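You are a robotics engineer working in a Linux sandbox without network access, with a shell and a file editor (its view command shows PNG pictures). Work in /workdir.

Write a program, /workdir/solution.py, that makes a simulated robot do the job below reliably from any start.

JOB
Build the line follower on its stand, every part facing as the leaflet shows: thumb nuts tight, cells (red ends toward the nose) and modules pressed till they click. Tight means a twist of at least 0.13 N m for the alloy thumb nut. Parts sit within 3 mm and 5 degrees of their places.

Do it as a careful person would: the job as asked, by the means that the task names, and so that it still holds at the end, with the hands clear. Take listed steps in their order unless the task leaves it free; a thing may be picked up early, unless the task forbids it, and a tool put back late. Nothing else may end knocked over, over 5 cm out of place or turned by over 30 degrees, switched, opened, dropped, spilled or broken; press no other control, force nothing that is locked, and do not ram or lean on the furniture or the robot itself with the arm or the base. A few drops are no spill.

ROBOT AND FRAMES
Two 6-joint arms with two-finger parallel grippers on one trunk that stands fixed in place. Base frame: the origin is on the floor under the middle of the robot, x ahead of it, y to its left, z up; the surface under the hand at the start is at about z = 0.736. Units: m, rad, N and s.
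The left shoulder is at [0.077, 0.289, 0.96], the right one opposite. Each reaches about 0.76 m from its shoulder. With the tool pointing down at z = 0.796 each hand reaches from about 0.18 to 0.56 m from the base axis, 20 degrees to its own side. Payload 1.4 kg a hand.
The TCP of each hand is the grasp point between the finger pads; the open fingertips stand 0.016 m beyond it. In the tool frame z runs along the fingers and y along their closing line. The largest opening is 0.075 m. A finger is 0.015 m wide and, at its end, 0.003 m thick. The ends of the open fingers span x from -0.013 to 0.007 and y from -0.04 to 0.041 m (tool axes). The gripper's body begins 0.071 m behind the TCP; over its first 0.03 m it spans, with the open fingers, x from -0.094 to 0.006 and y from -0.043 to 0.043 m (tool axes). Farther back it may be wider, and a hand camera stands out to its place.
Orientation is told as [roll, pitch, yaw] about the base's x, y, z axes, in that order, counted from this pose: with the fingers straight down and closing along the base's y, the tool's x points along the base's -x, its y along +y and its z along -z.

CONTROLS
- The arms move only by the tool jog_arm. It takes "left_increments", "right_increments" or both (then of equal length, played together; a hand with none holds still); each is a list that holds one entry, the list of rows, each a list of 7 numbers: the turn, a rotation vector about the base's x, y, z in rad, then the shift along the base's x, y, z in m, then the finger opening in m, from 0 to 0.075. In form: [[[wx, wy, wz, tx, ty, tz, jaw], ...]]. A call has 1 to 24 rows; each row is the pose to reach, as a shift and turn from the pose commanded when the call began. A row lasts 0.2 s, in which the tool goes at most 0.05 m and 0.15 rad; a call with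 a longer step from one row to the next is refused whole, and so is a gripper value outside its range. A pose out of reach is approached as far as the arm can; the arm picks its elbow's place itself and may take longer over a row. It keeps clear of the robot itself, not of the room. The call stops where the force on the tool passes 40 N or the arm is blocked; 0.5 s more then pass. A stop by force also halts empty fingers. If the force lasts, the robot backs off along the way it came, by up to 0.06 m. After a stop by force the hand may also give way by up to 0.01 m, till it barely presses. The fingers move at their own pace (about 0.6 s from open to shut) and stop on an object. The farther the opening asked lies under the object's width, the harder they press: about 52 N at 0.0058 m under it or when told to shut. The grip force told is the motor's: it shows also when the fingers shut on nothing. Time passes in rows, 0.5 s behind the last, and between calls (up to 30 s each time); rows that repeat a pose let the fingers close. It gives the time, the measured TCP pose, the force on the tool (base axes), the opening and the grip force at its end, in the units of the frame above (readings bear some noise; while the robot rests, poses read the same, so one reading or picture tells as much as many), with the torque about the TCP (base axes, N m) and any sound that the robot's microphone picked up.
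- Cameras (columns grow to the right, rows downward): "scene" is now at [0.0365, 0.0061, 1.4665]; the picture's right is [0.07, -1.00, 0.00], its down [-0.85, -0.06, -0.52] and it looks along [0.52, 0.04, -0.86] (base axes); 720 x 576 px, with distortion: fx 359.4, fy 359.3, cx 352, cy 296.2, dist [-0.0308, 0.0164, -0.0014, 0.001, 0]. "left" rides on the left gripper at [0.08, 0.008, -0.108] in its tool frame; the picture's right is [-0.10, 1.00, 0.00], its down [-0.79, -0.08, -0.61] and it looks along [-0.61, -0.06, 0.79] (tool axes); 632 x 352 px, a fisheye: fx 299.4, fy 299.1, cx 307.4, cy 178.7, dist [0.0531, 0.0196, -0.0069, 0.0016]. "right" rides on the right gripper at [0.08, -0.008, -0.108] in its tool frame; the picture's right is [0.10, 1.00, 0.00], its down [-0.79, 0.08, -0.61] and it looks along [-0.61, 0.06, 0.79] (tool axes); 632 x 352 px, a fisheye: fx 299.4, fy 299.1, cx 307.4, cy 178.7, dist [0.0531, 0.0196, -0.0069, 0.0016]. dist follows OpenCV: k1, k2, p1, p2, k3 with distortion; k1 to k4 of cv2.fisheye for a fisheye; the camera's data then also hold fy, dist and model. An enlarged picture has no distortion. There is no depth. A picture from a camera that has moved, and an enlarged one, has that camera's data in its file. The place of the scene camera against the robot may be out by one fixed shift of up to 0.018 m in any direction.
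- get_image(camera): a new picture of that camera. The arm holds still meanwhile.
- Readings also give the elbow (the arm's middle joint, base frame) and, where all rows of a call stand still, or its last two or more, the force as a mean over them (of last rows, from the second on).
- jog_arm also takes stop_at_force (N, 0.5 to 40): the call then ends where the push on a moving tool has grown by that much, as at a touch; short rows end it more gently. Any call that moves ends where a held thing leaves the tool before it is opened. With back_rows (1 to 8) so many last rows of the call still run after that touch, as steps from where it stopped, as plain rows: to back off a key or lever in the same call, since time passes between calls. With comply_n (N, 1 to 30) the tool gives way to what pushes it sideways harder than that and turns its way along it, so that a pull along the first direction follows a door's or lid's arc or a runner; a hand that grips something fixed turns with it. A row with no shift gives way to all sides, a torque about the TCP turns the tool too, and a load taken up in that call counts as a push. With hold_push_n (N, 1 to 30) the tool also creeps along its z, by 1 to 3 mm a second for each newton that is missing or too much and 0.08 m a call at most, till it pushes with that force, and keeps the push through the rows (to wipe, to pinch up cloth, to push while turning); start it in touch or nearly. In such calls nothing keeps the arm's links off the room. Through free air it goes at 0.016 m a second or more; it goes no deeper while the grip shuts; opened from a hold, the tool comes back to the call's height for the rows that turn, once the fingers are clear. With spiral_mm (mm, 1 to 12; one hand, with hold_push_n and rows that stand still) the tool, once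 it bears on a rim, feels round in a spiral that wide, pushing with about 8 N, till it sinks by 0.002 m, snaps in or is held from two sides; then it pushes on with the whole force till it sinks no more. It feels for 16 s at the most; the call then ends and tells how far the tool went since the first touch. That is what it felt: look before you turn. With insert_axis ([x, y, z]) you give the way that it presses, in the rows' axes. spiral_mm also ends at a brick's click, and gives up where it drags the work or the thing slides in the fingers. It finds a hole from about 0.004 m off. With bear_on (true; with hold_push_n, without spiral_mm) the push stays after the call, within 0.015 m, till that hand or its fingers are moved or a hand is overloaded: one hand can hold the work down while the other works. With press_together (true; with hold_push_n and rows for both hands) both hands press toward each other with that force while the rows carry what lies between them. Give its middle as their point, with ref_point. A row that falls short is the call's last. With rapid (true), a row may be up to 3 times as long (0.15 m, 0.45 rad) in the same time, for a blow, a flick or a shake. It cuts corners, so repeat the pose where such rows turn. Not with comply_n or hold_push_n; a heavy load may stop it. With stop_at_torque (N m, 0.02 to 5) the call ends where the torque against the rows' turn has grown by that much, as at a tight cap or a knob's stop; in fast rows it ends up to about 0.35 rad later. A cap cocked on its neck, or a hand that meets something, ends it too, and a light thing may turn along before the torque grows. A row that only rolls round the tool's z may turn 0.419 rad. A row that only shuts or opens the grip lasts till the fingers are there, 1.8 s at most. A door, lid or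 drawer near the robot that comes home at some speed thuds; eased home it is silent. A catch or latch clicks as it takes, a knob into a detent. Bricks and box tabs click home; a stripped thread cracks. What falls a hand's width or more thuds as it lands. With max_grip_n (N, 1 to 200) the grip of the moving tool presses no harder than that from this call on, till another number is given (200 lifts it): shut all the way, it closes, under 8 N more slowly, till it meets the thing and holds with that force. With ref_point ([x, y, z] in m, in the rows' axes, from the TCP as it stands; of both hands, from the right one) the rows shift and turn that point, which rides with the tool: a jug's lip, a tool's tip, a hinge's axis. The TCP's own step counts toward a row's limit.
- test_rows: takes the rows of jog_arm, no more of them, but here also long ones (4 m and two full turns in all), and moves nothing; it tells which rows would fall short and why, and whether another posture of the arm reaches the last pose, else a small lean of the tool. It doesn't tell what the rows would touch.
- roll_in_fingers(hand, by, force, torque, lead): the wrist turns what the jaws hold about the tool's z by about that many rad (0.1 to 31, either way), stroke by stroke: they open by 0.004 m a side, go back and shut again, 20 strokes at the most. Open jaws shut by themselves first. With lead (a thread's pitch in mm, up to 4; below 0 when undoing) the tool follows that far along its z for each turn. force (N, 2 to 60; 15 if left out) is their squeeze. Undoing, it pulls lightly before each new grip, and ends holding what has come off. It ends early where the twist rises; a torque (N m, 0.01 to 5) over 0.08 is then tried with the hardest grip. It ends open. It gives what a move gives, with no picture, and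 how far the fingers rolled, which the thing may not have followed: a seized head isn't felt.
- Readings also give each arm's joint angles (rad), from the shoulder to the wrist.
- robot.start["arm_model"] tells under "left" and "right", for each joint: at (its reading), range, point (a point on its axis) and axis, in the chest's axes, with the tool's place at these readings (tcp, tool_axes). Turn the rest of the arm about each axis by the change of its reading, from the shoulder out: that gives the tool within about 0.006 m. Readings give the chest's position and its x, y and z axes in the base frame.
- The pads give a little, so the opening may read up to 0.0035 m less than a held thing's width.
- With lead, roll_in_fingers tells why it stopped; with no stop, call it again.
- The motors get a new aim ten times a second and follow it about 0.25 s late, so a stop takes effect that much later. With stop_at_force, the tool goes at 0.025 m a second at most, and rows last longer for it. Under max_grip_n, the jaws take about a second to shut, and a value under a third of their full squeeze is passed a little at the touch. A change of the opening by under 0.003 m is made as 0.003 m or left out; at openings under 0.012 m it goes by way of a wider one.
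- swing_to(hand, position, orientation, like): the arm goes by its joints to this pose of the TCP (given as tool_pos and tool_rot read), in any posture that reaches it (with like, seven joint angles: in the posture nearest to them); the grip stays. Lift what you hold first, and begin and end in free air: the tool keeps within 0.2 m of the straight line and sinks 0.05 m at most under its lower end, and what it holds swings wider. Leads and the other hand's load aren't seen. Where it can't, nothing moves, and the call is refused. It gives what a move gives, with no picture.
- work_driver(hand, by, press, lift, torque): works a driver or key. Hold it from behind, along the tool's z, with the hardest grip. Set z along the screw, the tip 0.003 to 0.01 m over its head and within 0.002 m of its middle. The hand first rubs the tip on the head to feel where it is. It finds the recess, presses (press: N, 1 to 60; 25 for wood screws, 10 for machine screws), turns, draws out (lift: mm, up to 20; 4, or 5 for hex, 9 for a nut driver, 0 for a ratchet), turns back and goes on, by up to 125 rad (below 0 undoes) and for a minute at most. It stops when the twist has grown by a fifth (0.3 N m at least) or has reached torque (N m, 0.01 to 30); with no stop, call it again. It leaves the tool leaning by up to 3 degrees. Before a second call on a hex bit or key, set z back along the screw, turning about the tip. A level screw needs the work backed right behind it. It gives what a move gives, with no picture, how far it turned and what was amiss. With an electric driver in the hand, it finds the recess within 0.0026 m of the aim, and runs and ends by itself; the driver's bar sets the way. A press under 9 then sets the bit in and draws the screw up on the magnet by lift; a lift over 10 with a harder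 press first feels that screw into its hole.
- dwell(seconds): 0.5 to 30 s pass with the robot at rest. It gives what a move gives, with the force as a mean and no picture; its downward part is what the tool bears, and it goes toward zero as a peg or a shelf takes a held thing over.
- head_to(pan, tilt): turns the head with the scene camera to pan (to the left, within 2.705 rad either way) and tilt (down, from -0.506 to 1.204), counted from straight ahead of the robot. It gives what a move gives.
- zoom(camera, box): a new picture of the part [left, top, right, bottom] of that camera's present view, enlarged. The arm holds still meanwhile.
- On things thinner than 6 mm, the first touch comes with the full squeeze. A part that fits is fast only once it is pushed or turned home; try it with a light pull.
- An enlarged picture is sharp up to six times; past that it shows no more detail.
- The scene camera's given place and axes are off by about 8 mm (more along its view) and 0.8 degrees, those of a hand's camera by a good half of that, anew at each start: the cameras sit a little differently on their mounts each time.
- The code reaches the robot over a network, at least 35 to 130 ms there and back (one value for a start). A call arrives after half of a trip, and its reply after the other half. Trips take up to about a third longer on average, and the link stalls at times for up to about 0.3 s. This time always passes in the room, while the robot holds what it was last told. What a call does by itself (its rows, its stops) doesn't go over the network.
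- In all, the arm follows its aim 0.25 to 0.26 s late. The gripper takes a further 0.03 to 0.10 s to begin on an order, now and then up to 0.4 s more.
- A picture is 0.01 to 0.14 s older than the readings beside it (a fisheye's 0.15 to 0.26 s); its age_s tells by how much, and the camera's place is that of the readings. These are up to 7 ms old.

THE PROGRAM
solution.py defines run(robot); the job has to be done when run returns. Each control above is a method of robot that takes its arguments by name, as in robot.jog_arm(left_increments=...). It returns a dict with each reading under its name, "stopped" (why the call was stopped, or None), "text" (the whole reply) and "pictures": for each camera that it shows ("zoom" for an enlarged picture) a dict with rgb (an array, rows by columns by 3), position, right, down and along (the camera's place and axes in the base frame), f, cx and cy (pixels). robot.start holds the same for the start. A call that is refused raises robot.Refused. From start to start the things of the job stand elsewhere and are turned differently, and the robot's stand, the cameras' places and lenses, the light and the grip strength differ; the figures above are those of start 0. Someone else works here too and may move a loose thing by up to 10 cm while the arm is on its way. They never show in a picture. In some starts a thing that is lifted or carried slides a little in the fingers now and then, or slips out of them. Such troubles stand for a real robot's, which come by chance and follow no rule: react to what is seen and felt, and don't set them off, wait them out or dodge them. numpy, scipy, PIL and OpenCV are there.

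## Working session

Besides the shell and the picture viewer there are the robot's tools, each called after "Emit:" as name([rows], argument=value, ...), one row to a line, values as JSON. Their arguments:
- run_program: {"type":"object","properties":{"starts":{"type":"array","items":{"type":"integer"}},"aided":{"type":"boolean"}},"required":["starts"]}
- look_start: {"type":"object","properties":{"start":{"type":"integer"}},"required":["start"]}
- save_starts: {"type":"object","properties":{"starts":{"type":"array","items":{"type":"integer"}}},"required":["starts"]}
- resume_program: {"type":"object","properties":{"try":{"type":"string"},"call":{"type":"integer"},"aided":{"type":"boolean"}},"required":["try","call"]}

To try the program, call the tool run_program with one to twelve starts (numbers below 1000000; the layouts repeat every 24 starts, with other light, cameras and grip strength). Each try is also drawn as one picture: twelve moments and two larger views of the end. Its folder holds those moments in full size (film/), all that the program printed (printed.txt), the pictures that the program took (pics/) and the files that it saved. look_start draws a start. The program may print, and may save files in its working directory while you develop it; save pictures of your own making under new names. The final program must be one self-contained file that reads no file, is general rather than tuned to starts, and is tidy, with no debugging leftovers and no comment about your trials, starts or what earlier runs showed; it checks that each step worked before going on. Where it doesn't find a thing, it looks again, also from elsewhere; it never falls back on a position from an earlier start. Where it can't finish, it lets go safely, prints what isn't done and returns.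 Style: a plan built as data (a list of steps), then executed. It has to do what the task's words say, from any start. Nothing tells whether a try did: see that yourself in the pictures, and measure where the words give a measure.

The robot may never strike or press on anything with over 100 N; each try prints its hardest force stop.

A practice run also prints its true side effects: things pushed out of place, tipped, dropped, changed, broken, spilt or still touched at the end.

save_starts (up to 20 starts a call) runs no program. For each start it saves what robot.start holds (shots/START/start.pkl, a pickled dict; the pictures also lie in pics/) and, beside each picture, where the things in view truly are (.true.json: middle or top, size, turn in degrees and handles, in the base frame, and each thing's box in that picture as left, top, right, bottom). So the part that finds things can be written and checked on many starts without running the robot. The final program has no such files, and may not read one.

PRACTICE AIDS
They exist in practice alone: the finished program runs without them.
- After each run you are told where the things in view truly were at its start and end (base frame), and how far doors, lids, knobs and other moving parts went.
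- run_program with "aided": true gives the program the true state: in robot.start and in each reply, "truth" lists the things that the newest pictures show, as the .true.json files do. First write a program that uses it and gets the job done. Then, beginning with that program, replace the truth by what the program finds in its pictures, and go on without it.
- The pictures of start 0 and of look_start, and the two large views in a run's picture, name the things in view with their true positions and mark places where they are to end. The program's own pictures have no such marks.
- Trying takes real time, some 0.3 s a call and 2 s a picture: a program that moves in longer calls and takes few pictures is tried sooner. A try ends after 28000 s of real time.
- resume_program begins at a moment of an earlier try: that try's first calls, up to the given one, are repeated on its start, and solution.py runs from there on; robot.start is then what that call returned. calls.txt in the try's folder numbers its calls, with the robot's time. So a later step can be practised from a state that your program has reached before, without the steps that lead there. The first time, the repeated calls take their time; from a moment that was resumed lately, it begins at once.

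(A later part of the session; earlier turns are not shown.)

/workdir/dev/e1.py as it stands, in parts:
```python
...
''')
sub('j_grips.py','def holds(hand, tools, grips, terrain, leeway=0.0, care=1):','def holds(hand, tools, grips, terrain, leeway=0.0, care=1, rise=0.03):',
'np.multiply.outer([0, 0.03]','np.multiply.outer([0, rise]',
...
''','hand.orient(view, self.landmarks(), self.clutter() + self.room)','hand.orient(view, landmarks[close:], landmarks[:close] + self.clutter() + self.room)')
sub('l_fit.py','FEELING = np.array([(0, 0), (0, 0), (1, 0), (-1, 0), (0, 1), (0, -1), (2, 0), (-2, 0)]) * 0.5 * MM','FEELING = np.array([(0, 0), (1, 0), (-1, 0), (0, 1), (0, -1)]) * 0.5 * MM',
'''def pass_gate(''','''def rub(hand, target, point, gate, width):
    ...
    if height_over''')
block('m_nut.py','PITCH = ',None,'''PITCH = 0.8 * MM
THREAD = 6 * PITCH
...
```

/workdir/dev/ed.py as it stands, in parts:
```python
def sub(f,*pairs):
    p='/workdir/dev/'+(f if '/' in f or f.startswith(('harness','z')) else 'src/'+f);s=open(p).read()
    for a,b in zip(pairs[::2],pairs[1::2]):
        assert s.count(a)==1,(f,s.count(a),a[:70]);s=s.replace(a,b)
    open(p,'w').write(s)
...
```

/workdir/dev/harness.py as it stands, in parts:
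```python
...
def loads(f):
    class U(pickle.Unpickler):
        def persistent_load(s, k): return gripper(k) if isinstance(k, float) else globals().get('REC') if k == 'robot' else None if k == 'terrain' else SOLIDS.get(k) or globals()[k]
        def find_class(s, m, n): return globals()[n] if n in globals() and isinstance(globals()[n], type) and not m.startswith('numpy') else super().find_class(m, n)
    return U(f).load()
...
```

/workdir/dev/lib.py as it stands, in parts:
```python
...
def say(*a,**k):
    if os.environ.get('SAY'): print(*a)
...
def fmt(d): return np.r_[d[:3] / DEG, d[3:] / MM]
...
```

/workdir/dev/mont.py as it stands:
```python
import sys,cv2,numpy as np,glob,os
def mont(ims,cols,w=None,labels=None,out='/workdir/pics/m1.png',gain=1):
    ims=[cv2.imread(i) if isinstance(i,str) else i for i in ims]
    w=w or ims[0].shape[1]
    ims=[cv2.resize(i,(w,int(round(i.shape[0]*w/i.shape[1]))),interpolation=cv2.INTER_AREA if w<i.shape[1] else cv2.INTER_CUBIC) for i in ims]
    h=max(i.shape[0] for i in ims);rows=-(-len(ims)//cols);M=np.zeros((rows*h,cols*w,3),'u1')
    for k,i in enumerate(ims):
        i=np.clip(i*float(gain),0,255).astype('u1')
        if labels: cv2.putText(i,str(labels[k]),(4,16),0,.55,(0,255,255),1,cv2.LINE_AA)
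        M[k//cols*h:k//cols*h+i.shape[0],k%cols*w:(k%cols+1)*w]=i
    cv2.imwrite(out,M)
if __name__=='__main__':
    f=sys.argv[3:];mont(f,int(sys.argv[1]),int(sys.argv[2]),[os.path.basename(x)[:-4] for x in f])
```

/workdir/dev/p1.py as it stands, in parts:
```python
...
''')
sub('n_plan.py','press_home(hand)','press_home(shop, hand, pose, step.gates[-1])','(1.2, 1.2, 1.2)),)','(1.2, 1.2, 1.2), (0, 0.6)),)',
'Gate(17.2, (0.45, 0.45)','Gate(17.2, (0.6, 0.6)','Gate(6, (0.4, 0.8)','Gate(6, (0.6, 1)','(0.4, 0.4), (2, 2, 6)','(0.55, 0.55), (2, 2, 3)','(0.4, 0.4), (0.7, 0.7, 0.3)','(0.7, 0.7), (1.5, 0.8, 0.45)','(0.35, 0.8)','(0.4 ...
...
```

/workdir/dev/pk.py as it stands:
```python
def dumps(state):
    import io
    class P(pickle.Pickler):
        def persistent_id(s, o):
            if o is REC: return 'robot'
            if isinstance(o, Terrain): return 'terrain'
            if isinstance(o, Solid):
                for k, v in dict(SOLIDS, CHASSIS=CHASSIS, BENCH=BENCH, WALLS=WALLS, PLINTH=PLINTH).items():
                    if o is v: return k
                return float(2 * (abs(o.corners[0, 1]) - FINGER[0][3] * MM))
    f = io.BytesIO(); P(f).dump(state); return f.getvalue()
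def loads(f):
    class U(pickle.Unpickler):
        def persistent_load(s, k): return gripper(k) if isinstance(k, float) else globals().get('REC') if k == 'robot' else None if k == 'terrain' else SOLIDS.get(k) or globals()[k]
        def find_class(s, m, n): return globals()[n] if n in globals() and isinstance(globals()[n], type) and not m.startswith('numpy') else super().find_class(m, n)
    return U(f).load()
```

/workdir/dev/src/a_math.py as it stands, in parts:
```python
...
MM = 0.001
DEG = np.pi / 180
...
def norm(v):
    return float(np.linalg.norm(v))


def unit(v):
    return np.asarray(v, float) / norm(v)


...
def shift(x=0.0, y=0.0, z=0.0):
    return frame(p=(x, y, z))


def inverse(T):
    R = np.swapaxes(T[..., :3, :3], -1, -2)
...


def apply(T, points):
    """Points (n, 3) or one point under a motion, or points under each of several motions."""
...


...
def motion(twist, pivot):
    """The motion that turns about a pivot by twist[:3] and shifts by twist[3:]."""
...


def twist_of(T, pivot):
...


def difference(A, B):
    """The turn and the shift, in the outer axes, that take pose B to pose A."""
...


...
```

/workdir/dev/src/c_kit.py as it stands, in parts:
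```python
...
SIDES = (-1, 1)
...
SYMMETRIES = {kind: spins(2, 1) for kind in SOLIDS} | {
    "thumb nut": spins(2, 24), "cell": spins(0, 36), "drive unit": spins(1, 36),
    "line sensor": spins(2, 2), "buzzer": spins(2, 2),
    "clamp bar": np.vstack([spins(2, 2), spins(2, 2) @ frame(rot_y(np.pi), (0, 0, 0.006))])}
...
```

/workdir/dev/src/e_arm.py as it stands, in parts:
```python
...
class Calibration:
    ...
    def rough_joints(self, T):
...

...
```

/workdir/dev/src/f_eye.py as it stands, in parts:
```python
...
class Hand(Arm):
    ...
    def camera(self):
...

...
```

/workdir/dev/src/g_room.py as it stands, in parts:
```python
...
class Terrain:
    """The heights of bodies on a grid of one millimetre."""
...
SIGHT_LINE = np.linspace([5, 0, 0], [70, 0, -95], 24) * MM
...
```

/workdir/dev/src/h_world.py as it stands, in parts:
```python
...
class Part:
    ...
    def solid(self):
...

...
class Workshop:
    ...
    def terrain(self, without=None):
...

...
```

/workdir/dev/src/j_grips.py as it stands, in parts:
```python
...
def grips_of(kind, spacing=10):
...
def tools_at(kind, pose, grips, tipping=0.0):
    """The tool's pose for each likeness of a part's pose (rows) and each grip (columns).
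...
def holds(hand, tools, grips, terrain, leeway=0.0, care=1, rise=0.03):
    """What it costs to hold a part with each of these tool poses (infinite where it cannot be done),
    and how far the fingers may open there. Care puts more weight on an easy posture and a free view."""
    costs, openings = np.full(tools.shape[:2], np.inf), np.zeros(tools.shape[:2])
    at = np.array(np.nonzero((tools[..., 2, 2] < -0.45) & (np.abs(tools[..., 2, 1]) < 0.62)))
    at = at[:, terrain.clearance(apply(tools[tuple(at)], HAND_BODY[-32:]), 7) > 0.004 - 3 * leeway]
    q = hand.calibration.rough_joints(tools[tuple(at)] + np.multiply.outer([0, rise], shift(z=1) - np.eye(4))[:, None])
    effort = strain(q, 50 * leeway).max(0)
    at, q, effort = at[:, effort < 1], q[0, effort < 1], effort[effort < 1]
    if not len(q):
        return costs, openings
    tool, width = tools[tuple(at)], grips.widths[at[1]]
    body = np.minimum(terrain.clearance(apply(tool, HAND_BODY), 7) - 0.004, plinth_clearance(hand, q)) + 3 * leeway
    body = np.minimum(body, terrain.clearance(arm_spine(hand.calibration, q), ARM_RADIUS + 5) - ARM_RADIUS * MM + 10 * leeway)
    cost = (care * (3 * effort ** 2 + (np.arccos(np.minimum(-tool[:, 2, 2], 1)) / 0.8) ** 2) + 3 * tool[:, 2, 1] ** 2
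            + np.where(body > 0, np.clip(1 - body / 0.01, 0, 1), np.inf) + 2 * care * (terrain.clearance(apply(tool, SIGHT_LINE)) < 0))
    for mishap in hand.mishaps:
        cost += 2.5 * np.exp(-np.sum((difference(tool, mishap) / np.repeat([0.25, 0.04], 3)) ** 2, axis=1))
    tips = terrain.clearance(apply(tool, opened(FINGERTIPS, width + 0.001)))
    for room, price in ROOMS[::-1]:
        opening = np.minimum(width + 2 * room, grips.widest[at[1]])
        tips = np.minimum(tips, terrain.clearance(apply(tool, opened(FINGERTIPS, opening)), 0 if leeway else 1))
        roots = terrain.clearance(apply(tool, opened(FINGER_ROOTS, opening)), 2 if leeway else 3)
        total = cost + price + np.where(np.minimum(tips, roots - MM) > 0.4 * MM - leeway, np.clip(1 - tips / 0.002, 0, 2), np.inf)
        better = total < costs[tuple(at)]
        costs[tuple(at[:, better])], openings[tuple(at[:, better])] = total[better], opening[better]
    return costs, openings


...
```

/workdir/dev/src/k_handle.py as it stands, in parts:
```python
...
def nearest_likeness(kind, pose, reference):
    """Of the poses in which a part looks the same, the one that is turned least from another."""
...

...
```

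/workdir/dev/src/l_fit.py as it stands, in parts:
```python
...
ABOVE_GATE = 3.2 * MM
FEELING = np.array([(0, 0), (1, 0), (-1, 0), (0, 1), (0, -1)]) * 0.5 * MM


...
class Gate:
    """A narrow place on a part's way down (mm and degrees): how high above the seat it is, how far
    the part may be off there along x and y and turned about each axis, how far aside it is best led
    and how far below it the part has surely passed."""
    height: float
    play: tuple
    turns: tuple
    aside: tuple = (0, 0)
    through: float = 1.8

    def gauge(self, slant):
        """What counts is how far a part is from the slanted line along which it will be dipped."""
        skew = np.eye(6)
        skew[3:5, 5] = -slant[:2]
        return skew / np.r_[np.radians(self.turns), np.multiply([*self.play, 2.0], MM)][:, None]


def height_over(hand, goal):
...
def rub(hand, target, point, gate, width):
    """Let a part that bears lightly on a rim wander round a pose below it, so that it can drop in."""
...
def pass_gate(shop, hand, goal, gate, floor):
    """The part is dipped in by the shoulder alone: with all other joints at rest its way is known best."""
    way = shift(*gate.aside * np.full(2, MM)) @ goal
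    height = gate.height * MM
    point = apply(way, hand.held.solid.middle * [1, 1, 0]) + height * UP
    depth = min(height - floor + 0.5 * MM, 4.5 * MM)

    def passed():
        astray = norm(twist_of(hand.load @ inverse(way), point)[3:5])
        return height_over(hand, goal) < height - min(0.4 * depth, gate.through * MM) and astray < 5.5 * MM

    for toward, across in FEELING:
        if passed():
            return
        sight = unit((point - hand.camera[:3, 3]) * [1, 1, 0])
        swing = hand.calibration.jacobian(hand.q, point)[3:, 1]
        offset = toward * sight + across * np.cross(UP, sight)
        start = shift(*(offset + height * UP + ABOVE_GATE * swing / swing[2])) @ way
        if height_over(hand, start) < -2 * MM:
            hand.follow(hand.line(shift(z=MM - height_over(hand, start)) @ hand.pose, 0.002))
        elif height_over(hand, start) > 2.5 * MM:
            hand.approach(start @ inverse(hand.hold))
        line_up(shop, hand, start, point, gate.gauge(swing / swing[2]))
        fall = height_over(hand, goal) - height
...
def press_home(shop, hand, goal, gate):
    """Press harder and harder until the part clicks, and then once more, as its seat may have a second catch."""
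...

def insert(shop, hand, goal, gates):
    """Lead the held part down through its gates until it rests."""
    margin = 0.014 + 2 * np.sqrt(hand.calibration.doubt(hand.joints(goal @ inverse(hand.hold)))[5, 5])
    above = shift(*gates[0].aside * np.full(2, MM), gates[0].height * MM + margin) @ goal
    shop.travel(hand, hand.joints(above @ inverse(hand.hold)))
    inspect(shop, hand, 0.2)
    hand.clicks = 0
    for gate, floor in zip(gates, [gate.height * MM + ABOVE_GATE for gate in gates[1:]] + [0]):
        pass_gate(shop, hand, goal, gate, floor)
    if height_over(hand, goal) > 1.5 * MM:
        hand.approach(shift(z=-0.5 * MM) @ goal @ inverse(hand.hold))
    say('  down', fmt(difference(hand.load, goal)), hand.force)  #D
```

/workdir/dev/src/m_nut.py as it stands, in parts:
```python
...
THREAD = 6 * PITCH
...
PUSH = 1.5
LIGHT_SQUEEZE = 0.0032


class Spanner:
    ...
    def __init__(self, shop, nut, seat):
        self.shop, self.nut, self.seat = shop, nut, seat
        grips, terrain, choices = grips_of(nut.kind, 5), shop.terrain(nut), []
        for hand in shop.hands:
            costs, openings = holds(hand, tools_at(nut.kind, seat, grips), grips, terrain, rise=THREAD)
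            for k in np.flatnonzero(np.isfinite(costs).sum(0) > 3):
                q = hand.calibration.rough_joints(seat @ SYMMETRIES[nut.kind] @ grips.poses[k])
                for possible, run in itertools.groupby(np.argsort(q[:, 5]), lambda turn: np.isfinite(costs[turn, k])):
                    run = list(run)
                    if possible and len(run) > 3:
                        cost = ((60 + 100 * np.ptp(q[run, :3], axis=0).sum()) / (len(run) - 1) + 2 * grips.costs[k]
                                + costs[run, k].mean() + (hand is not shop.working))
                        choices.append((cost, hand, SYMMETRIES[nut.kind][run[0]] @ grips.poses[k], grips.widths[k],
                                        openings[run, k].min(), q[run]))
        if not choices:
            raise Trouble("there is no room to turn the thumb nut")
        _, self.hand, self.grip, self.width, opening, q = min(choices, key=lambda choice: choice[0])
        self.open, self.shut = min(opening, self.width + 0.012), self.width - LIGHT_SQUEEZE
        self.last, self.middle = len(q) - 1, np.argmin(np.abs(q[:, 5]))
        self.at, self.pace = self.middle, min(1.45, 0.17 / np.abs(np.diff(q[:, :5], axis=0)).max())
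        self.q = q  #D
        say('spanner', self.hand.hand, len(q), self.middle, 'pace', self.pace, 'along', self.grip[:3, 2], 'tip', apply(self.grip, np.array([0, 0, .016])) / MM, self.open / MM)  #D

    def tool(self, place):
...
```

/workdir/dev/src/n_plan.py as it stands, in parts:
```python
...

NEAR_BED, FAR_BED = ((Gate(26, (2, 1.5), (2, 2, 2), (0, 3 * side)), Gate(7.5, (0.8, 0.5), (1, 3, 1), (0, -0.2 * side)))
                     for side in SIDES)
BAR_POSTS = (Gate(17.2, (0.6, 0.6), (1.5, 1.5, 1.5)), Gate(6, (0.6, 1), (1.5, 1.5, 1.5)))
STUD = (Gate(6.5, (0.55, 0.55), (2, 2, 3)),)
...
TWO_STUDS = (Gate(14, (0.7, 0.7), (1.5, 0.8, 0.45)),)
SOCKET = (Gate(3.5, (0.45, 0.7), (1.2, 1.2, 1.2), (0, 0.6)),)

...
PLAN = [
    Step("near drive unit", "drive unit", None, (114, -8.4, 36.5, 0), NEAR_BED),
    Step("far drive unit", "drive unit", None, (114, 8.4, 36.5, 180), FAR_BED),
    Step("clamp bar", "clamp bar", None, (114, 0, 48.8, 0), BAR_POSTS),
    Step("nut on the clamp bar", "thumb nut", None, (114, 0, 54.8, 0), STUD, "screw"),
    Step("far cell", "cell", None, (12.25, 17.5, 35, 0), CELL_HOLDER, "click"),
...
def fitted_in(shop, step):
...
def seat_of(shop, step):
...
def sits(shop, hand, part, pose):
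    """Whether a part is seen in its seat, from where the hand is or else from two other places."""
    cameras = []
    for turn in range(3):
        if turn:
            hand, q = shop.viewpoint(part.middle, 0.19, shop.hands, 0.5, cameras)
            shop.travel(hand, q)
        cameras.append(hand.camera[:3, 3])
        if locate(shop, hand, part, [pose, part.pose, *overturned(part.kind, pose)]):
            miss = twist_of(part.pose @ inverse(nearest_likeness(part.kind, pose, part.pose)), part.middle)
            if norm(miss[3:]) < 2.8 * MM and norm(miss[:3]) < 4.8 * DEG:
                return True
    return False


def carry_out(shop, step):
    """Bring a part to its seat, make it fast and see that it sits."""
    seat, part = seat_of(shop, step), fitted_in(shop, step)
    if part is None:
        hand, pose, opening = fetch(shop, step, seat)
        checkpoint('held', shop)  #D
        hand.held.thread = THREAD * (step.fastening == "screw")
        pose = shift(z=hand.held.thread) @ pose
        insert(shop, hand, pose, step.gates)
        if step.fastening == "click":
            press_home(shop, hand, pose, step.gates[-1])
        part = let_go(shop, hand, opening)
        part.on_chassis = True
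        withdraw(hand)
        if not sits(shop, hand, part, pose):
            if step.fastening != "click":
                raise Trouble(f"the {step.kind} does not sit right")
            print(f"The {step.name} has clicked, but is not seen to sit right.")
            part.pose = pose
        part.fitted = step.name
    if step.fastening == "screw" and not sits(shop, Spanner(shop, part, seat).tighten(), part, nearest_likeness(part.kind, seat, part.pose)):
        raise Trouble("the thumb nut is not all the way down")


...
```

```bash
cd /workdir/dev; cat > w17.py <<'E'
from lib import *
for f in sys.argv[1:]:
  for k in (3,7,8):
    g=glob.glob(f'/workdir/runs/{f}/cp_*_after{k}.pkl')
    if not g: continue
    shop=loads(open(g[0],'rb'));shop.ground=Terrain(shop.fixtures+shop.room)
    nut=fitted_in(shop,PLAN[k]);seat=seat_of(shop,PLAN[k]);grips,terrain,ch=grips_of(nut.kind,5),shop.terrain(nut),{}
    for hand in shop.hands:
        hand.mishaps=()
        costs, openings = holds(hand, tools_at(nut.kind, seat, grips), grips, terrain, rise=THREAD)
        for j in np.flatnonzero(np.isfinite(costs).sum(0) > 3):
            q = hand.calibration.rough_joints(seat @ SYMMETRIES[nut.kind] @ grips.poses[j])
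            for possible, run in itertools.groupby(np.argsort(q[:, 5]), lambda turn: np.isfinite(costs[turn, j])):
                run=list(run)
                if possible and len(run)>3:
                    c=((60 + 100 * np.ptp(q[run, :3], axis=0).sum()) / (len(run) - 1) + 2 * grips.costs[j]+ costs[run, j].mean())
                    lean=round(np.degrees(np.arctan2(grips.poses[j][2,0],-grips.poses[j][2,2])))
                    key=(hand.hand[0],lean)
                    if c<ch.get(key,(99,))[0]: ch[key]=(c,len(run),q[run,2].min(),q[run,2].max(),grips.costs[j],costs[run,j].mean())
    print(f,k,*[f'\n   {a}{b}: c{v[0]:.1f} n{v[1]} j3 {v[2]:.2f}..{v[3]:.2f} g{v[4]:.1f} h{v[5]:.1f}' for (a,b),v in sorted(ch.items(),key=lambda i:i[1][0])[:7 if k==3 else 3]])
E
python w17.py 046_start32 046_start31
```

```text
046_start32 3 
   r-20: c20.2 n7 j3 -0.90..-0.67 g1.2 h1.0 
   r-25: c21.7 n9 j3 -0.93..-0.43 g1.2 h1.1 
   r-30: c23.1 n9 j3 -0.78..-0.25 g1.2 h1.1 
   l-25: c23.9 n6 j3 -0.90..-0.67 g1.2 h1.3 
   l-30: c24.6 n8 j3 -0.92..-0.45 g1.2 h1.4 
   l-35: c25.4 n8 j3 -0.75..-0.28 g1.7 h0.6 
   l-40: c26.5 n8 j3 -0.61..-0.12 g1.7 h0.8
046_start32 7 
   l-10: c7.5 n15 j3 -0.52..-0.49 g1.2 h0.2 
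   l-15: c10.4 n15 j3 -0.60..-0.31 g1.2 h0.4 
   l-5: c10.7 n15 j3 -0.73..-0.44 g1.2 h0.1
046_start32 8 
   l-20: c18.5 n8 j3 -0.91..-0.64 g1.2 h1.1 
   l-25: c21.8 n9 j3 -0.93..-0.42 g1.2 h1.1 
   l-30: c22.9 n10 j3 -0.88..-0.25 g1.2 h1.3
046_start31 3 
   r-20: c18.5 n9 j3 -0.94..-0.59 g1.2 h1.0 
   r-25: c19.9 n9 j3 -0.79..-0.38 g1.2 h0.8 
   r-15: c22.7 n5 j3 -0.95..-0.88 g1.2 h2.3 
   r-30: c24.2 n10 j3 -0.91..-0.21 g1.2 h1.2 
   l-30: c26.4 n7 j3 -0.96..-0.55 g1.2 h1.6 
   l-35: c26.6 n7 j3 -0.75..-0.36 g1.7 h0.6 
   r-35: c26.6 n10 j3 -0.85..-0.06 g1.7 h0.7
046_start31 7 
   l-10: c7.3 n16 j3 -0.41..-0.39 g1.2 h0.3 
   l-5: c9.9 n16 j3 -0.59..-0.34 g1.2 h0.1 
   l-15: c10.1 n15 j3 -0.48..-0.22 g1.2 h0.5
046_start31 8 
   l-20: c19.3 n7 j3 -0.90..-0.70 g1.2 h1.2 
   l-25: c20.2 n9 j3 -0.89..-0.47 g1.2 h1.1 
   r-25: c21.0 n8 j3 -0.85..-0.50 g1.2 h0.9
```

```bash
cd /workdir/dev; python - <<'E'
from ed import *
sub('m_nut.py',
"""LIGHT_SQUEEZE = 0.0032
""","""LIGHT_SQUEEZE = 0.0032
STEADY_ELBOW = -0.83
""",
"""                for possible, run in itertools.groupby(np.argsort(q[:, 5]), lambda turn: np.isfinite(costs[turn, k])):
""","""                usable = np.isfinite(costs[:, k]) & (q[:, 2] > STEADY_ELBOW)
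                for possible, run in itertools.groupby(np.argsort(q[:, 5]), usable.__getitem__):
""")
sub('l_fit.py',
"""FEELING = np.array([(0, 0), (1, 0), (-1, 0), (0, 1), (0, -1)]) * 0.5 * MM
""","""FEELING = np.array([(0, 0), (1.2, 0), (-1.2, 0), (0, 0.6), (0, -0.6), (2.2, 0)]) * MM
""",
"""    the part may be off there along x and y and turned about each axis, how far aside it is best led
    and how far below it the part has surely passed.\"\"\"""",
"""    the part may be off there along x and y and turned about each axis, how far aside it is best led,
    how far below it the part has surely passed and by how much the part seems farther off than it is.\"\"\"""",
"""    through: float = 1.8
""","""    through: float = 1.8
    beyond: float = 0.5
""",
"""    way = shift(*gate.aside * np.full(2, MM)) @ goal
    height""","""    sight = unit((apply(hand.load, hand.held.solid.middle) - hand.camera[:3, 3]) * [1, 1, 0])
    way = shift(*(gate.aside + gate.beyond * sight[:2]) * MM) @ goal
    height""",
"""        sight = unit((point - hand.camera[:3, 3]) * [1, 1, 0])
""","",
"""def insert(shop""","""def bed_down(hand, goal, gate):
    \"\"\"Rub a part down that hangs a little above its seat.\"\"\"
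    if height_over(hand, goal) > 1.5 * MM:
        rub(hand, shift(z=-1.5 * MM) @ goal, apply(goal, hand.held.solid.middle), gate, 1.5)
        say('  bedded', fmt(difference(hand.load, goal)), hand.force)  #D


def insert(shop""")
sub('n_plan.py',
"""((Gate(26, (2, 1.5), (2, 2, 2), (0, 3 * side)), Gate(7.5, (0.8, 0.5), (1, 3, 1), (0, -0.2 * side)))
                     for side in SIDES)""",
"""((Gate(26, (2, 1.5), (2, 2, 2), (0, 3 * side), beyond=0),
                      Gate(7.5, (0.8, 0.5), (1, 3, 1), (0, -0.2 * side), beyond=0)) for side in SIDES)""",
"""BAR_POSTS = (Gate(17.2, (0.6, 0.6), (1.5, 1.5, 1.5)), Gate(6, (0.6, 1), (1.5, 1.5, 1.5)))""",
"""BAR_POSTS = (Gate(17.2, (0.6, 0.6), (1.5, 1.5, 1.5), beyond=1), Gate(6, (0.6, 1), (1.5, 1.5, 1.5), beyond=1))""",
"""SOCKET = (Gate(3.5, (0.45, 0.7), (1.2, 1.2, 1.2), (0, 0.6)),)""","""SOCKET = (Gate(3.5, (0.45, 0.7), (1.2, 1.2, 1.2)),)""",
"""            miss = twist_of(part.pose @ inverse(nearest_likeness(part.kind, pose, part.pose)), part.middle)
            if norm(miss[3:]) < 2.8 * MM and norm(miss[:3]) < 4.8 * DEG:
""","""            level = nearest_likeness(part.kind, pose, part.pose)
            miss = twist_of(part.pose @ inverse(level), part.middle)
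            if norm(miss[3:]) < 2.8 * MM and norm(miss[:3]) < 4.8 * DEG:
                part.pose = motion(miss * [0, 0, 1, 1, 1, 0], part.middle) @ level
""",
"""            press_home(shop, hand, pose, step.gates[-1])
""","""            press_home(shop, hand, pose, step.gates[-1])
        else:
            bed_down(hand, pose, step.gates[-1])
""")
sub('j_grips.py',
"""    cost = (care * (3 * effort""","""    flatness = np.linalg.norm(tool[:, :2, :3] @ unit(SIGHT_LINE[-1] - SIGHT_LINE[0]), axis=1)
    cost = (8 * (care - 1) * np.maximum(flatness - 0.6, 0) ** 2 + 3 * tool[:, 2, 1] ** 2
            + care * (3 * effort""",
""") / 0.8) ** 2) + 3 * tool[:, 2, 1] ** 2
""",""") / 0.8) ** 2)
""")
E
grep -n "SIGHT_LINE" src/*.py; grep -n "def unit" -A4 src/a_math.py; python w13.py 2>&1 | tail -8; cat src/h_world.py
```

```text
src/g_room.py:82:SIGHT_LINE = np.linspace([5, 0, 0], [70, 0, -95], 24) * MM
src/j_grips.py:134:    flatness = np.linalg.norm(tool[:, :2, :3] @ unit(SIGHT_LINE[-1] - SIGHT_LINE[0]), axis=1)
src/j_grips.py:137:            + np.where(body > 0, np.clip(1 - body / 0.01, 0, 1), np.inf) + 2 * care * (terrain.clearance(apply(tool, SIGHT_LINE)) < 0))
55:def unit(v):
56-    return np.asarray(v, float) / norm(v)
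57-
58-
59-def frame(R=np.eye(3), p=(0, 0, 0)):
# ----------------------------------------------------------------------------
# What is known of the bench, and getting about above it
# ----------------------------------------------------------------------------

FOLDED = np.array([0.3, -0.5, 0.2, 1.4, 0, 0])
STRAY_HEIGHT = 0.02


@dataclass(eq=False)
class Part:
    kind: str
    pose: np.ndarray
    fitted: str = ""
    on_rest: bool = False
    on_chassis: bool = False
    thread: float = 0.0

    @property
    def solid(self):
        return SOLIDS[self.kind]

    @property
    def body(self):
        return self.solid, self.pose

    @property
    def middle(self):
        return apply(self.pose, self.solid.middle)

    @property
    def span(self):
        return norm(self.solid.high - self.solid.low)


class Workshop:
    """The two hands and the parts that lie about or are fitted; a held part belongs to its hand."""

    def __init__(self, robot):
        self.robot = robot
        board, match = find_board(robot.zoom(camera="scene", box=[0, 0, 720, 576])["pictures"]["zoom"])
        say('board', match, '')  #D
        self.hands = [Hand(robot, name, board) for name in ("left", "right")]
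        self.fixtures = [(BENCH, np.eye(4)), (CHASSIS, np.eye(4))]
        self.room = [(WALLS, np.eye(4)), (PLINTH, inverse(board))]
        self.ground = Terrain(self.fixtures + self.room)
        self.parts = [Part(kind, pose, on_rest=True) for kind, pose in RESTS]
        self.lost = [Part(kind, None) for kind in LOOSE]
        self.working = None
        globals()['SHOP'] = self  #D

    def landmarks(self, without=None):
        return self.fixtures + [part.body for part in self.parts if (part.fitted or part.on_rest) and part is not without]

    def clutter(self, without=None):
        return [part.body for part in self.parts if not (part.fitted or part.on_rest) and part is not without]

    def look(self, hand, point, width):
        """A view round a point, with its camera's pose corrected by the landmarks in it.

        The chassis has some play on its stand, so close views of it leave the bench out and count for more.
        """
        view, landmarks = hand.view(point, width), self.landmarks()
        close = int(width < 0.21 and np.all(np.abs(point - CHASSIS.middle) < CHASSIS.high - CHASSIS.middle + [0, 0, 0.03]))
        before = hand.pose  #D
        fit = hand.orient(view, landmarks[close:], landmarks[:close] + self.clutter() + self.room, 8 if close else 1)
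        say('  look', fit.match, int(fit.support), fmt(difference(hand.pose, before)))  #D
        if not hand.held: snap('look', view, self.landmarks(), self.clutter() + hand.bodies())  #D
        return view

    def terrain(self, without=None):
        return Terrain([part.body for part in self.parts if part is not without], self.ground)

    def other(self, hand):
        return self.hands[hand is self.hands[0]]

    def folded(self, hand):
        return FOLDED * [hand.side, 1, 1, 1, 1, 1]

    def headroom(self, hand, q, terrain):
        """How far a hand, its load and its arm stay from everything, with margins fit for travel."""
        calibration, other = hand.calibration, self.other(hand)
        tool, spine = calibration.modelled(q), arm_spine(calibration, q)
        points = [opened(FINGERTIPS[::3], hand.jaw), opened(FINGER_ROOTS[::3], hand.jaw), HAND_BODY[::2]]
        if hand.held:
            points.append(apply(hand.hold, skin(hand.held.solid, 0.015)))
        points = apply(tool, np.vstack(points))
        theirs = np.vstack([arm_spine(other.calibration, other.q), apply(other.pose, [[0, 0, -0.02], [0.08, 0, -0.11]])])
        ours = np.concatenate([spine, points[..., ::12, :]], axis=-2)
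        apart = np.linalg.norm(ours[..., None, :] - theirs, axis=-1).min((-1, -2)) - 0.11
        return np.minimum.reduce([terrain.clearance(points, 14), points[..., 2].min(-1) - STRAY_HEIGHT, apart,
                                  terrain.clearance(spine, ARM_RADIUS + 10) - ARM_RADIUS * MM])

    def way_up(self, hand, q, terrain):
        """Joint angles, from these straight up until the hand is above its surroundings."""
        pose = hand.calibration.pose(q)
        path = np.array([q] + [hand.joints(shift(z=0.015 * k) @ pose) for k in range(1, 7)])
        possible = np.all((path > JOINT_LOW - [0, 0, 0.1, 0, 0, 0]) & (path < JOINT_HIGH), axis=1)
        path = path[:1 + np.cumprod(possible[1:]).sum()]
        return list(path[:1 + np.argmax(np.minimum(self.headroom(hand, path, terrain), 0.008) - 1e-4 * np.arange(len(path)))])

    def route(self, hand, start, end, terrain):
        """The shortest clear one of many arched ways between two postures, as a function of the share gone."""
        random = np.random.default_rng(0)
        lift = np.linalg.lstsq(jacobian((start + end) / 2, forward((start + end) / 2)[:3, 3])[3:, :4], UP, rcond=0.05)[0]
        bulges = [np.r_[lift * height, 0, 0] for height in np.arange(0, 0.2, 0.02)]
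        bulges += [(self.folded(hand) - (start + end) / 2) * random.random() * [0, 1, 1, 1, 1, 0]
                   + random.normal(0, 0.15, 6) for _ in range(200)]

        def way(bulge, shares):
            arch = np.sqrt(np.sin(np.pi * np.clip(shares, 0, 1))) * np.minimum(1, 8 * np.minimum(shares, 1 - shares))
            return start + np.outer(shares, end - start) + np.outer(arch, bulge)

        first, last = (self.headroom(hand, q, terrain) for q in (start, end))
        for bulge in sorted(bulges, key=norm):
            q = way(bulge, np.linspace(0, 1, 41))
            at = forward(q)[:, :3, 3]
            needed = np.minimum.reduce([first + 0.2 * np.linalg.norm(at - at[0], axis=1), np.full(len(q), 0.02),
                                        last + 0.2 * np.linalg.norm(at - at[-1], axis=1)]) - 0.003
            allowed = (np.all(q > np.minimum.reduce([JOINT_LOW, start, end]) - 1e-6)
                       and np.all(q < np.maximum.reduce([JOINT_HIGH, start, end]) + 1e-6))
            if allowed and np.all(self.headroom(hand, q, terrain) > needed):
                return partial(way, bulge)
        raise Trouble(f"the {hand.hand} hand finds no clear way")

    def travel(self, hand, q):
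        """Take a hand to a posture: up out of any nook, over, and down into the new one."""
        other = self.other(hand)
        if norm(other.q - self.folded(other)) > 0.3 and norm(q - self.folded(hand)) > 0.3:
            self.travel(other, self.folded(other))
        if self.working is not hand:
            self.working = hand
            hand.swing(hand.aim)
        terrain = self.terrain()
        near = difference(hand.calibration.pose(q), hand.pose)
        if norm(near[3:5]) < 0.004 and norm(near[:3]) < 0.06:
            path = hand.line(hand.calibration.pose(q), 0.012)
        else:
            up, down = self.way_up(hand, hand.q, terrain), self.way_up(hand, q, terrain)[::-1]
            way = self.route(hand, up[-1], down[0], terrain)
            shares = np.linspace(0, 1, 101)
            poses = forward(way(shares))
            steps = np.linalg.norm(difference(poses[1:], poses[:-1]).reshape(-1, 2, 3), axis=2) / [0.3, 0.06]
            gone = np.r_[0, np.cumsum(steps.max(1) + 1e-6)]
            eased = (1 - np.cos(np.linspace(0, np.pi, int(1.3 * gone[-1]) + 4)[1:])) / 2
            path = [*up[1:], *way(np.interp(eased * gone[-1], gone, shares)), *down[len(down) == 1:]]
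        reply = hand.follow(path, rapid=True)
        say('  travel', hand.hand, len(path), 'to', hand.pose[:3, 3] / MM, 'miss', fmt(difference(hand.pose, hand.calibration.pose(q))), reply['stopped'])  #D
        if reply["stopped"]:
            raise Trouble(f"the {hand.hand} hand was stopped on its way: {reply['stopped']}")

    def viewpoint(self, point, distance, hands, slant=0.0, shun=()):
        """A hand and a posture whose camera looks down on a point, from another side than the shunned places."""
        turns = np.array([rot_z(azimuth) @ rot_x(np.pi - tilt) @ rot_z(roll) @ rot_x(-0.42)
                          for azimuth in np.arange(12) * np.pi / 6 for tilt in np.radians([8, 20, 32, 44])
                          for roll in np.arange(12) * np.pi / 6])
        sights = turns @ rot_x(0.42)[:, 2]
        cameras = frame(turns, point - distance * sights)
        terrain, choices = self.terrain(), []
        for hand in hands:
            q = hand.calibration.rough_joints(cameras @ inverse(hand.mount))
            cost = 3 * np.abs(np.arccos(-sights[:, 2]) - slant) + 0.15 * np.abs(q - hand.q).max(1) + strain(q)
            for place in shun:
                cost += 2 * np.exp(-np.sum((sights - unit(point - place)) ** 2, axis=1) / 0.4 ** 2)
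            margin = 0.015 + 3 * np.sqrt(hand.calibration.doubt(hand.q)[5, 5])
            good = np.flatnonzero(strain(q) < 1)
            good = good[self.headroom(hand, q[good], terrain) > min(margin, 0.06)]
            choices += [(cost[k], hand, q[k]) for k in good]
        if not choices:
            raise Trouble("no camera can be brought to look there")
        return min(choices, key=lambda choice: choice[0])[1:]
```

```bash
cd /workdir/dev; cat src/i_search.py src/g_sight.py
```

```text
# ----------------------------------------------------------------------------
# Searching for parts
# ----------------------------------------------------------------------------

SEARCH_GRID = np.mgrid[-0.58:0.585:0.01, -0.34:0.285:0.01, 0:0.005:0.01][..., 0].transpose(1, 2, 0)
SURVEY_DISTANCE = 0.29


def study(shop, hand, place, kinds, width, part=None):
    """Take a close view of a place and tell what lies there; a known part is first tried where it should be."""
    view = hand.view(place, width)
    others = shop.landmarks(part) + [known.body for known in shop.parts if known is not part and not known.fitted
                                     and not known.on_rest] + hand.bodies()
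    scale = max(2, round(view.f * MM / norm(place - view.pose[:3, 3])))
    novelty, terrain = Novelty(view, others, scale, 15), shop.terrain(part)
    findings = [] if part is None else [confirm(novelty, others, part, terrain)]
    plain = part and (part.on_rest or part.kind not in MAIN_COLOURS) and findings[0].match > 0.48
    if not plain:
        findings += identify(novelty, others, place, kinds, terrain)
    for found in findings[:2]:
        findings += [confirm(novelty, others, Part(found.kind, pose), terrain) for pose in overturned(found.kind, found.pose)]
    best = max(findings, key=lambda found: found.worth * (1.06 if part and found is findings[0] else 1), default=None)
    say('study', place / MM, [(f.kind[:4], int(np.degrees(np.arccos(np.clip(f.pose[2, 2], -1, 1)))), int(f.evidence), int(f.area), round(float(f.match), 2)) for f in ([best] + findings[:3] if best else [])])  #D
    snap('study', view, [(SOLIDS[best.kind], best.pose)] if best else others, others)  #D
    if not (plain or best and best.sound):
        return None
    if best.kind == "buzzer":
        best.pose = turned_buzzer(view, best.pose, others, (part or best).pose)
    return best


def turned_buzzer(view, pose, others, earlier):
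    """A buzzer looks alike after a quarter turn but for its strips; where they do not show, the earlier pose decides."""
    across, along = strip_gap(view, pose, others)
    say('strips', across, along)  #D
    wrong = across > along + 0.06 if across else along < 0.04 if along else abs(pose[:3, 0] @ earlier[:3, 0]) < 0.7
    return pose @ frame(rot_z(np.pi / 2)) if wrong else pose


def take_stock(shop, hand, view):
    """Find lost parts where they last were or among what stands out in a wide view; gives the search grid's cells that it covers."""
    novelty = Novelty(view, shop.landmarks() + shop.clutter() + shop.room + hand.bodies(), 2, 8)

    def in_sight(points):
        x, y, z = np.moveaxis(apply(inverse(view.pose), points), -1, 0)
        return (np.abs(x) < 0.85 * z) & (y > -1.4 * z) & (np.linalg.norm(points - view.pose[:3, 3], axis=-1) < 0.42)

    for part in [part for part in shop.lost if part.pose is not None and in_sight(part.middle)]:
        found = study(shop, hand, part.middle, [], part.span + 0.06, part)
        if found:
            regain(shop, part, found.pose)
    for _, spot in novelty.spots()[:16]:
        known = any(np.min(np.linalg.norm(apply(part.pose, outer_points(part.kind))[:, :2] - spot[:2], axis=1)) < 0.012
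                    for part in shop.parts)
        if not shop.lost or known or not in_sight(spot):
            continue
        kinds = {part.kind for part in shop.lost + shop.parts if not (part.fitted or part.on_rest)}
        found = study(shop, hand, spot, sorted(kinds), 0.2 if "deck" in kinds else 0.1)
        for part in [part for part in shop.lost if found and part.kind == found.kind][:1]:
            regain(shop, part, found.pose)
            part.on_rest = False
    open_ground = cv2.erode((novelty.depth > 0.15).astype(np.uint8), np.ones((9, 9))) > 0
    pixels = view.project(SEARCH_GRID + [0, 0, 0.005])
    at = tuple(np.clip(pixels / 2, 0, np.array(novelty.shape[::-1]) - 1).astype(int).T[::-1].transpose(0, 2, 1))
    unhidden = np.linalg.norm(novelty.points[at] - SEARCH_GRID, axis=-1) < 0.03
    return view.inside(pixels, 10) & open_ground[at] & unhidden & in_sight(SEARCH_GRID)


def survey(shop, hand, q, point):
    hand.jaw = 0.015
    shop.travel(hand, q)
    view = shop.look(hand, point, 0.66)
    if not view.oriented and len(hand.calibration.sightings) < 3:
        return np.zeros(SEARCH_GRID.shape[:2], bool)
    return take_stock(shop, hand, view)


def search(shop, first_views=()):
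    """Look, from ever new places, where lost parts are likeliest to be, until all are found."""
    free = within_reach(SEARCH_GRID) & (Terrain([], shop.ground).height(SEARCH_GRID) < 0.01)
    x, y = SEARCH_GRID[..., 0], SEARCH_GRID[..., 1]
    hope = np.where((np.abs(x) < 0.51) & (y > -0.29) & (y < 0.18), 1.0, 0.15)
    for part in shop.lost:
        if part.pose is not None:
            hope += 20 * np.exp(-np.sum((SEARCH_GRID - part.middle)[..., :2] ** 2, axis=-1) / 0.11 ** 2)
    hope, cameras = hope * free, []
    for hand, point in first_views:
        hope[survey(shop, hand, shop.viewpoint(point, SURVEY_DISTANCE, [hand])[1], point)] *= 0.05
    for turn in range(16):
        if not shop.lost:
            return
        point = SEARCH_GRID[np.unravel_index(np.argmax(cv2.GaussianBlur(hope, (0, 0), 5) * free), hope.shape)]
        hope *= 1 - 0.5 * np.exp(-np.sum((SEARCH_GRID - point) ** 2, axis=-1) / 0.06 ** 2)
        try:
            hand, q = shop.viewpoint(point, SURVEY_DISTANCE - 0.05 * (turn > 5), shop.hands, 0.4 * (turn > 5), cameras)
        except Trouble:
            continue
        hope[survey(shop, hand, q, point)] *= 0.05
        cameras = cameras[-3:] + [hand.camera[:3, 3]]


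def lose(shop, part):
    if part in shop.parts:
        shop.parts.remove(part)
    part.on_chassis, part.fitted = False, ""
    shop.lost.append(part)


def regain(shop, part, pose):
    part.pose = pose
    shop.lost.remove(part)
    shop.parts.append(part)


def locate(shop, hand, part, guesses):
    """Find a part on the chassis from guesses of its pose; tells whether it shows."""
    others = [known.body for known in shop.parts if known is not part] + shop.fixtures
    view = shop.look(hand, part.middle, max(0.13, part.span + 0.04))
    others += hand.bodies(view.pose @ inverse(hand.mount))
    fits = [(fit_edges([view], [(part.solid, start)], others, part.middle, stiffness(1.5 * DEG, MM), (12, 6, 3), spacing=4), start)
            for start in guesses]
    fit, start = max(fits, key=lambda item: item[0].match)
    say('  located', part.kind, fit.match, fmt(twist_of(fit.motion @ start @ inverse(guesses[0]), part.middle)))  #D
    snap('located', view, [(part.solid, fit.motion @ start)], others)  #D
    if fit.match > 0.4:
        part.pose = fit.motion @ start
    return fit.match > 0.4


def check_on(shop, hand, part):
    """Look at a part that a hand hovers over; it counts as lost if it is not there."""
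    wide = shop.look(hand, part.middle, 0.4)
    if part.on_chassis and locate(shop, hand, part, [part.pose]):
        return
    found = study(shop, hand, part.middle, [part.kind], max(0.11, part.span + 0.05), part)
    if not found:
        lose(shop, part)
        take_stock(shop, hand, wide)
        raise Trouble(f"the {part.kind} is no longer where it was")
    part.pose = found.pose
# ----------------------------------------------------------------------------
# Noticing things on the bench and telling what they are
# ----------------------------------------------------------------------------

MAIN_COLOURS = {"drive unit": "yellow", "clamp bar": "red", "deck": "white", "cell": "green", "buzzer": "orange",
                "driver": "red", "controller": "blue", "range sensor": "teal", "line sensor": "purple"}


def within_reach(points):
    """Whether places belong to that part of the bench where things may lie."""
    x, y = np.abs(points[..., 0]), points[..., 1]
    return (x < 0.59) & (y > -0.35) & (y < np.where(x > 0.225, 0.29, 0.16))


class Novelty:
    """How a picture, at a coarser scale, differs from the known bodies in it."""

    def __init__(self, view, bodies, scale, window):
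        self.view, self.scale = view, scale
        small = cv2.resize(view.smooth(0.3 * scale), None, fx=1 / scale, fy=1 / scale, interpolation=cv2.INTER_AREA)
        self.shape = small.shape[:2]
        self.pixels = (np.indices(self.shape)[::-1].transpose(1, 2, 0) + 0.5) * scale - 0.5
        depth, colour, owner, _ = trace(view, bodies, self.pixels.reshape(-1, 2))
        self.points = apply(view.pose, view.rays(self.pixels.reshape(-1, 2)) * depth[:, None]).reshape(small.shape)
        self.depth, self.owner = depth.reshape(self.shape), owner.reshape(self.shape)
        self.expected = tones(colour ** 2, 110).reshape(small.shape)
        self.bare, change = np.zeros(self.shape, bool), tones(small, view.level) - self.expected
        lighting = np.zeros_like(change) + np.median(change[self.owner >= 0], axis=0)
        for level in (0, TABLE):
            flat = ((np.abs(self.points[..., 2] - level) < 0.1 * MM) & (self.owner == 0)).astype(np.uint8)
            inner = cv2.erode(flat, np.ones((3, 3))) > 0
            if inner.sum() > 60:
                self.bare |= inner
                lighting[flat > 0] = self.background(change, inner, window)[flat > 0]
        self.change = change - lighting
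        self.surprise = self.oddness(self.change)

    @staticmethod
    def oddness(change):
        """Shadows make a surface darker, and hardly change its hue."""
        light = change[..., 0] / np.where(change[..., 0] > 0, 0.06, 0.16)
        return np.sqrt(light ** 2 + np.sum(change[..., 1:] ** 2, axis=-1) / (0.035 + 0.1 * np.abs(change[..., 0])) ** 2)

    def background(self, change, mask, window):
        smooth = np.zeros_like(change) + np.median(change[mask], axis=0)
        for width, tolerance in ((2 * window, 6), (window, 3), (window, 2)):
            weight = (mask / (1 + (self.oddness(change - smooth) / tolerance) ** 4)).astype(np.float32)[..., None]
            blurred = cv2.GaussianBlur(np.dstack([(change - smooth) * weight, weight]), (0, 0), width)
            smooth += blurred[..., :3] / (blurred[..., 3:] + 0.02)
        return smooth

    def spots(self):
        """The middles of the patches on the bare bench that stand out, the plainest first."""
        odd = self.bare & (self.surprise > 2.2) & within_reach(self.points)
        odd = cv2.morphologyEx(odd.astype(np.uint8), cv2.MORPH_CLOSE, np.ones((3, 3)))
        count, labels = cv2.connectedComponents(odd)
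        area = (self.depth * self.scale / self.view.f / MM) ** 2
        found = []
        for label in range(1, count):
            patch = labels == label
            weight = np.sum(area[patch] * np.minimum(self.surprise[patch], 6))
            floor = self.points[patch].mean(0)
            if weight > 150 and patch.sum() > 3 and norm(floor - self.view.pose[:3, 3]) < 0.45:
                found.append((weight, self.view.on_level(self.pixels[patch].mean(0), floor[2] + 0.007)[0]))
        return sorted(found, key=lambda item: -item[0])

    def evidence(self, at, colours):
        """For places (rows, columns) of the picture, how much better some colours explain them than the bench does."""
        change = self.change[at]
        meant = tones(colours ** 2, 110) - self.expected[at]
        miss = (change - meant) / np.array([0.4, 0.14, 0.14])
        miss[..., 1:] /= 1 + 1.2 * np.linalg.norm(meant[..., 1:], axis=-1, keepdims=True)
        plain = np.where(self.bare[at], self.surprise[at], np.minimum(self.surprise[at] / 3, 2.5))
        return np.log((1 + np.minimum(plain, 8) ** 2 / 2) / (2 + np.minimum(np.sum(miss ** 2, axis=-1), 40)))

    def score(self, solid, pose, reach=0):
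        """The evidence for a body at the best of its shifts by some pixels, its area (mm2), and that shift."""
        at = (self.view.project(apply(pose, solid.corners)) + 0.5) / self.scale
        low, high = (np.clip(end, 0, self.shape[::-1]).astype(int) for end in (at.min(0), at.max(0) + 1))
        places = np.mgrid[low[1]:high[1], low[0]:high[0]].reshape(2, -1)
        depth, colour, owner, _ = trace(self.view, [(solid, pose)], self.pixels[tuple(places)])
        shown = (owner == 0) & (depth < self.depth[tuple(places)] + 0.004)
        if not shown.any():
            return -np.inf, 0.0, np.zeros(2)
        steps = np.mgrid[-reach:reach + 1, -reach:reach + 1].reshape(2, -1, 1)
        at = np.clip(places[:, None, shown] + steps, 0, np.array(self.shape)[:, None, None] - 1)
        totals = self.evidence(tuple(at), colour[shown]).sum(1)
        area = (depth[shown].mean() * self.scale / self.view.f / MM) ** 2
        return area * totals.max(), area * shown.sum(), steps[::-1, totals.argmax(), 0] * self.scale


@cache
def outer_points(kind):
    return skin(SOLIDS[kind], 0.005)


def lying(kind, R, place, terrain):
    """The pose of a part, turned so, that rests on the terrain with its middle over a place."""
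    pose = frame(R, np.r_[place[:2], 0] - R @ SOLIDS[kind].middle)
    return shift(z=-terrain.clearance(apply(pose, outer_points(kind)))) @ pose


def on_sight_line(kind, R, view, pixel, terrain):
    """Likewise, with its middle seen at a pixel."""
    eye, points = view.pose[:3, 3], (outer_points(kind) - SOLIDS[kind].middle) @ R.T
    ray = (view.on_level(pixel, 0)[0] - eye) / -eye[2]
    low, high = TABLE, min(0.11, eye[2] - 0.02)
    for count in (25, 25):
        heights = np.linspace(high, low, count)
        free = terrain.clearance(points + (eye + np.outer(heights - eye[2], ray))[:, None]) > 0
        last = count - 1 - np.argmax(free[::-1])
        high, low = heights[last], heights[min(last + 1, count - 1)]
    return frame(R, eye + (high - eye[2]) * ray - R @ SOLIDS[kind].middle)


def likely_turns(kind, place, terrain):
    """The turns in which a part may lie at a place, each with the number of its stance; at a step it may lean down it."""
    ring = rot_z(np.arange(16) * np.pi / 8)[:, :, 0]
    heights = terrain.height(place + ring * 0.8 * norm(SOLIDS[kind].high - SOLIDS[kind].middle))
    leans = [np.eye(3)]
    if np.ptp(heights) > 0.004:
        uphill = unit((heights - heights.mean()) @ ring + 1e-9)
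        leans += [rot(np.cross(uphill, UP) * angle * DEG) for angle in (13, 27, 40)]
    return [(k, lean @ turn) for k, (R, _) in enumerate(stances(kind)) for turn in headings(kind, R, 15 * DEG) for lean in leans]


@dataclass
class Finding:
    kind: str
    pose: np.ndarray
    evidence: float
    area: float
    match: float

    @property
    def worth(self):
        return self.evidence * (0.3 + self.match) if self.evidence > 0 else self.evidence

    @property
    def sound(self):
        return self.match > 0.45 and self.evidence > 0.25 * self.area


def examine(novelty, others, kind, pose, terrain):
    """Fit a part that lies on the terrain to a picture, beginning at a guess of its pose."""
    solid, view = SOLIDS[kind], novelty.view
    per_mm = view.f * MM / norm(pose[:3, 3] - view.pose[:3, 3])
    for reaches in ((max(2.4 * per_mm, 9), 7), (6, 3)):
        flat = np.ptp(terrain.height(apply(pose, outer_points(kind)))) < MM
        level = flat and settled(kind, pose[:3, :3])[2] @ pose[2, :3] > np.cos(6 * DEG)
        prior = stiffness(np.array([0.15, 0.15, 8] if level else [5, 5, 8]) * DEG, np.array([3, 3, 0.15 if level else 0.4]) * MM)
        R, middle = pose[:3, :3], apply(pose, solid.middle)
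        steep = unit(view.pose[:3, 3] - middle)[2] > 0.45
        pose = on_sight_line(kind, R, view, view.project(middle), terrain) if steep else lying(kind, R, middle, terrain)
        fit = fit_edges([view], [(solid, pose)], others, apply(pose, solid.middle), prior, reaches, spacing=4)
        pose = fit.motion @ pose
    return Finding(kind, pose, *novelty.score(solid, pose)[:2], fit.match)


def confirm(novelty, others, part, terrain):
    """Fit a part where it should be, and if need be from a little to each side."""
    findings = []
    for step in [np.zeros(3), *3.5 * MM * rot_z(np.arange(6) * np.pi / 3)[:, 0]]:
        findings.append(examine(novelty, others, part.kind, shift(*step) @ part.pose, terrain))
        if findings[-1].match > 0.65:
            break
    return max(findings, key=lambda found: found.match)


def strip_gap(view, pose, others):
    """How much lighter the middle of a buzzer's base looks than its corners, on its x faces and its y faces.

    The gap between its two strips shows on the y faces; a face that is not seen gives 0.
    """
    eye = apply(inverse(pose), view.pose[:3, 3]) - [0, 0, 0.004]
    tone = tones(view.smooth(1.2), view.level)[..., 0]
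    contrasts = []
    for axis in (0, 1):
        points = np.zeros((3, 3, 4, 3))
        points[..., axis] = 6.5 * np.sign(eye[axis])
        points[..., 1 - axis] = np.add.outer([-5.4, 0, 5.4], [-0.4, 0, 0.4])[..., None]
        points[..., 2] = [1.2, 1.8, 2.4, 3]
        points = apply(pose, points.reshape(-1, 3) * MM)
        pixels = view.project(points)
        hidden = trace(view, others + [(SOLIDS["buzzer"], pose)], pixels)[0] < apply(inverse(view.pose), points)[:, 2] - 0.003
        if abs(unit(eye)[axis]) < 0.4 or hidden.any() or not view.inside(pixels).all():
            contrasts.append(0.0)
        else:
            left, middle, right = cv2.remap(tone, pixels[None].astype(np.float32), None, cv2.INTER_LINEAR).reshape(3, -1).mean(1)
            contrasts.append(middle - min(left, right) + 1e-6)
    return contrasts


def identify(novelty, others, place, kinds, terrain):
    """What lies near a place in a close view: the findings, the best first."""
    view, guesses = novelty.view, []
    seen_at = np.linalg.norm(novelty.pixels - view.project(place), axis=2) * norm(place - view.pose[:3, 3]) / view.f
    for kind in kinds:
        solid = SOLIDS[kind]
        near = np.nonzero(seen_at < norm(solid.high - solid.middle) + 0.006)
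        colours = np.array([COLOURS[piece.colour] for piece in solid.pieces], float)
        gains = novelty.evidence(near, np.vstack([colours, 0.6 * colours])[:, None]).max(0).clip(0)
        main = np.array(COLOURS[MAIN_COLOURS.get(kind, "steel")], float)
        if gains.sum() < 10 or kind in MAIN_COLOURS and novelty.evidence(near, 0.8 * main).clip(0).sum() < 0.1 * gains.sum():
            continue
        pixel = np.average(novelty.pixels[near], axis=0, weights=gains)
        for stance, R in likely_turns(kind, view.on_level(pixel, place[2])[0], terrain):
            pose = on_sight_line(kind, R, view, pixel, terrain)
            score, _, step = novelty.score(solid, pose, 2)
            guesses.append((score, kind, stance, R, pixel + step))
    chosen, tried = [], set()
    for rank, (_, kind, stance, R, pixel) in enumerate(sorted(guesses, key=lambda guess: -guess[0])):
        wanted = rank < 40 and len(chosen) < 8 or kind == chosen[0][0] and (kind, stance) not in tried
        if wanted and not any(kind == other[0] and norm(R - other[1]) < 0.45 for other in chosen):
            tried.add((kind, stance))
            pixel = pixel + novelty.score(SOLIDS[kind], on_sight_line(kind, R, view, pixel, terrain), 3)[2]
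            chosen.append((kind, R, on_sight_line(kind, R, view, pixel, terrain)))
    return sorted((examine(novelty, others, kind, pose, terrain) for kind, _, pose in chosen), key=lambda f: -f.worth)
```

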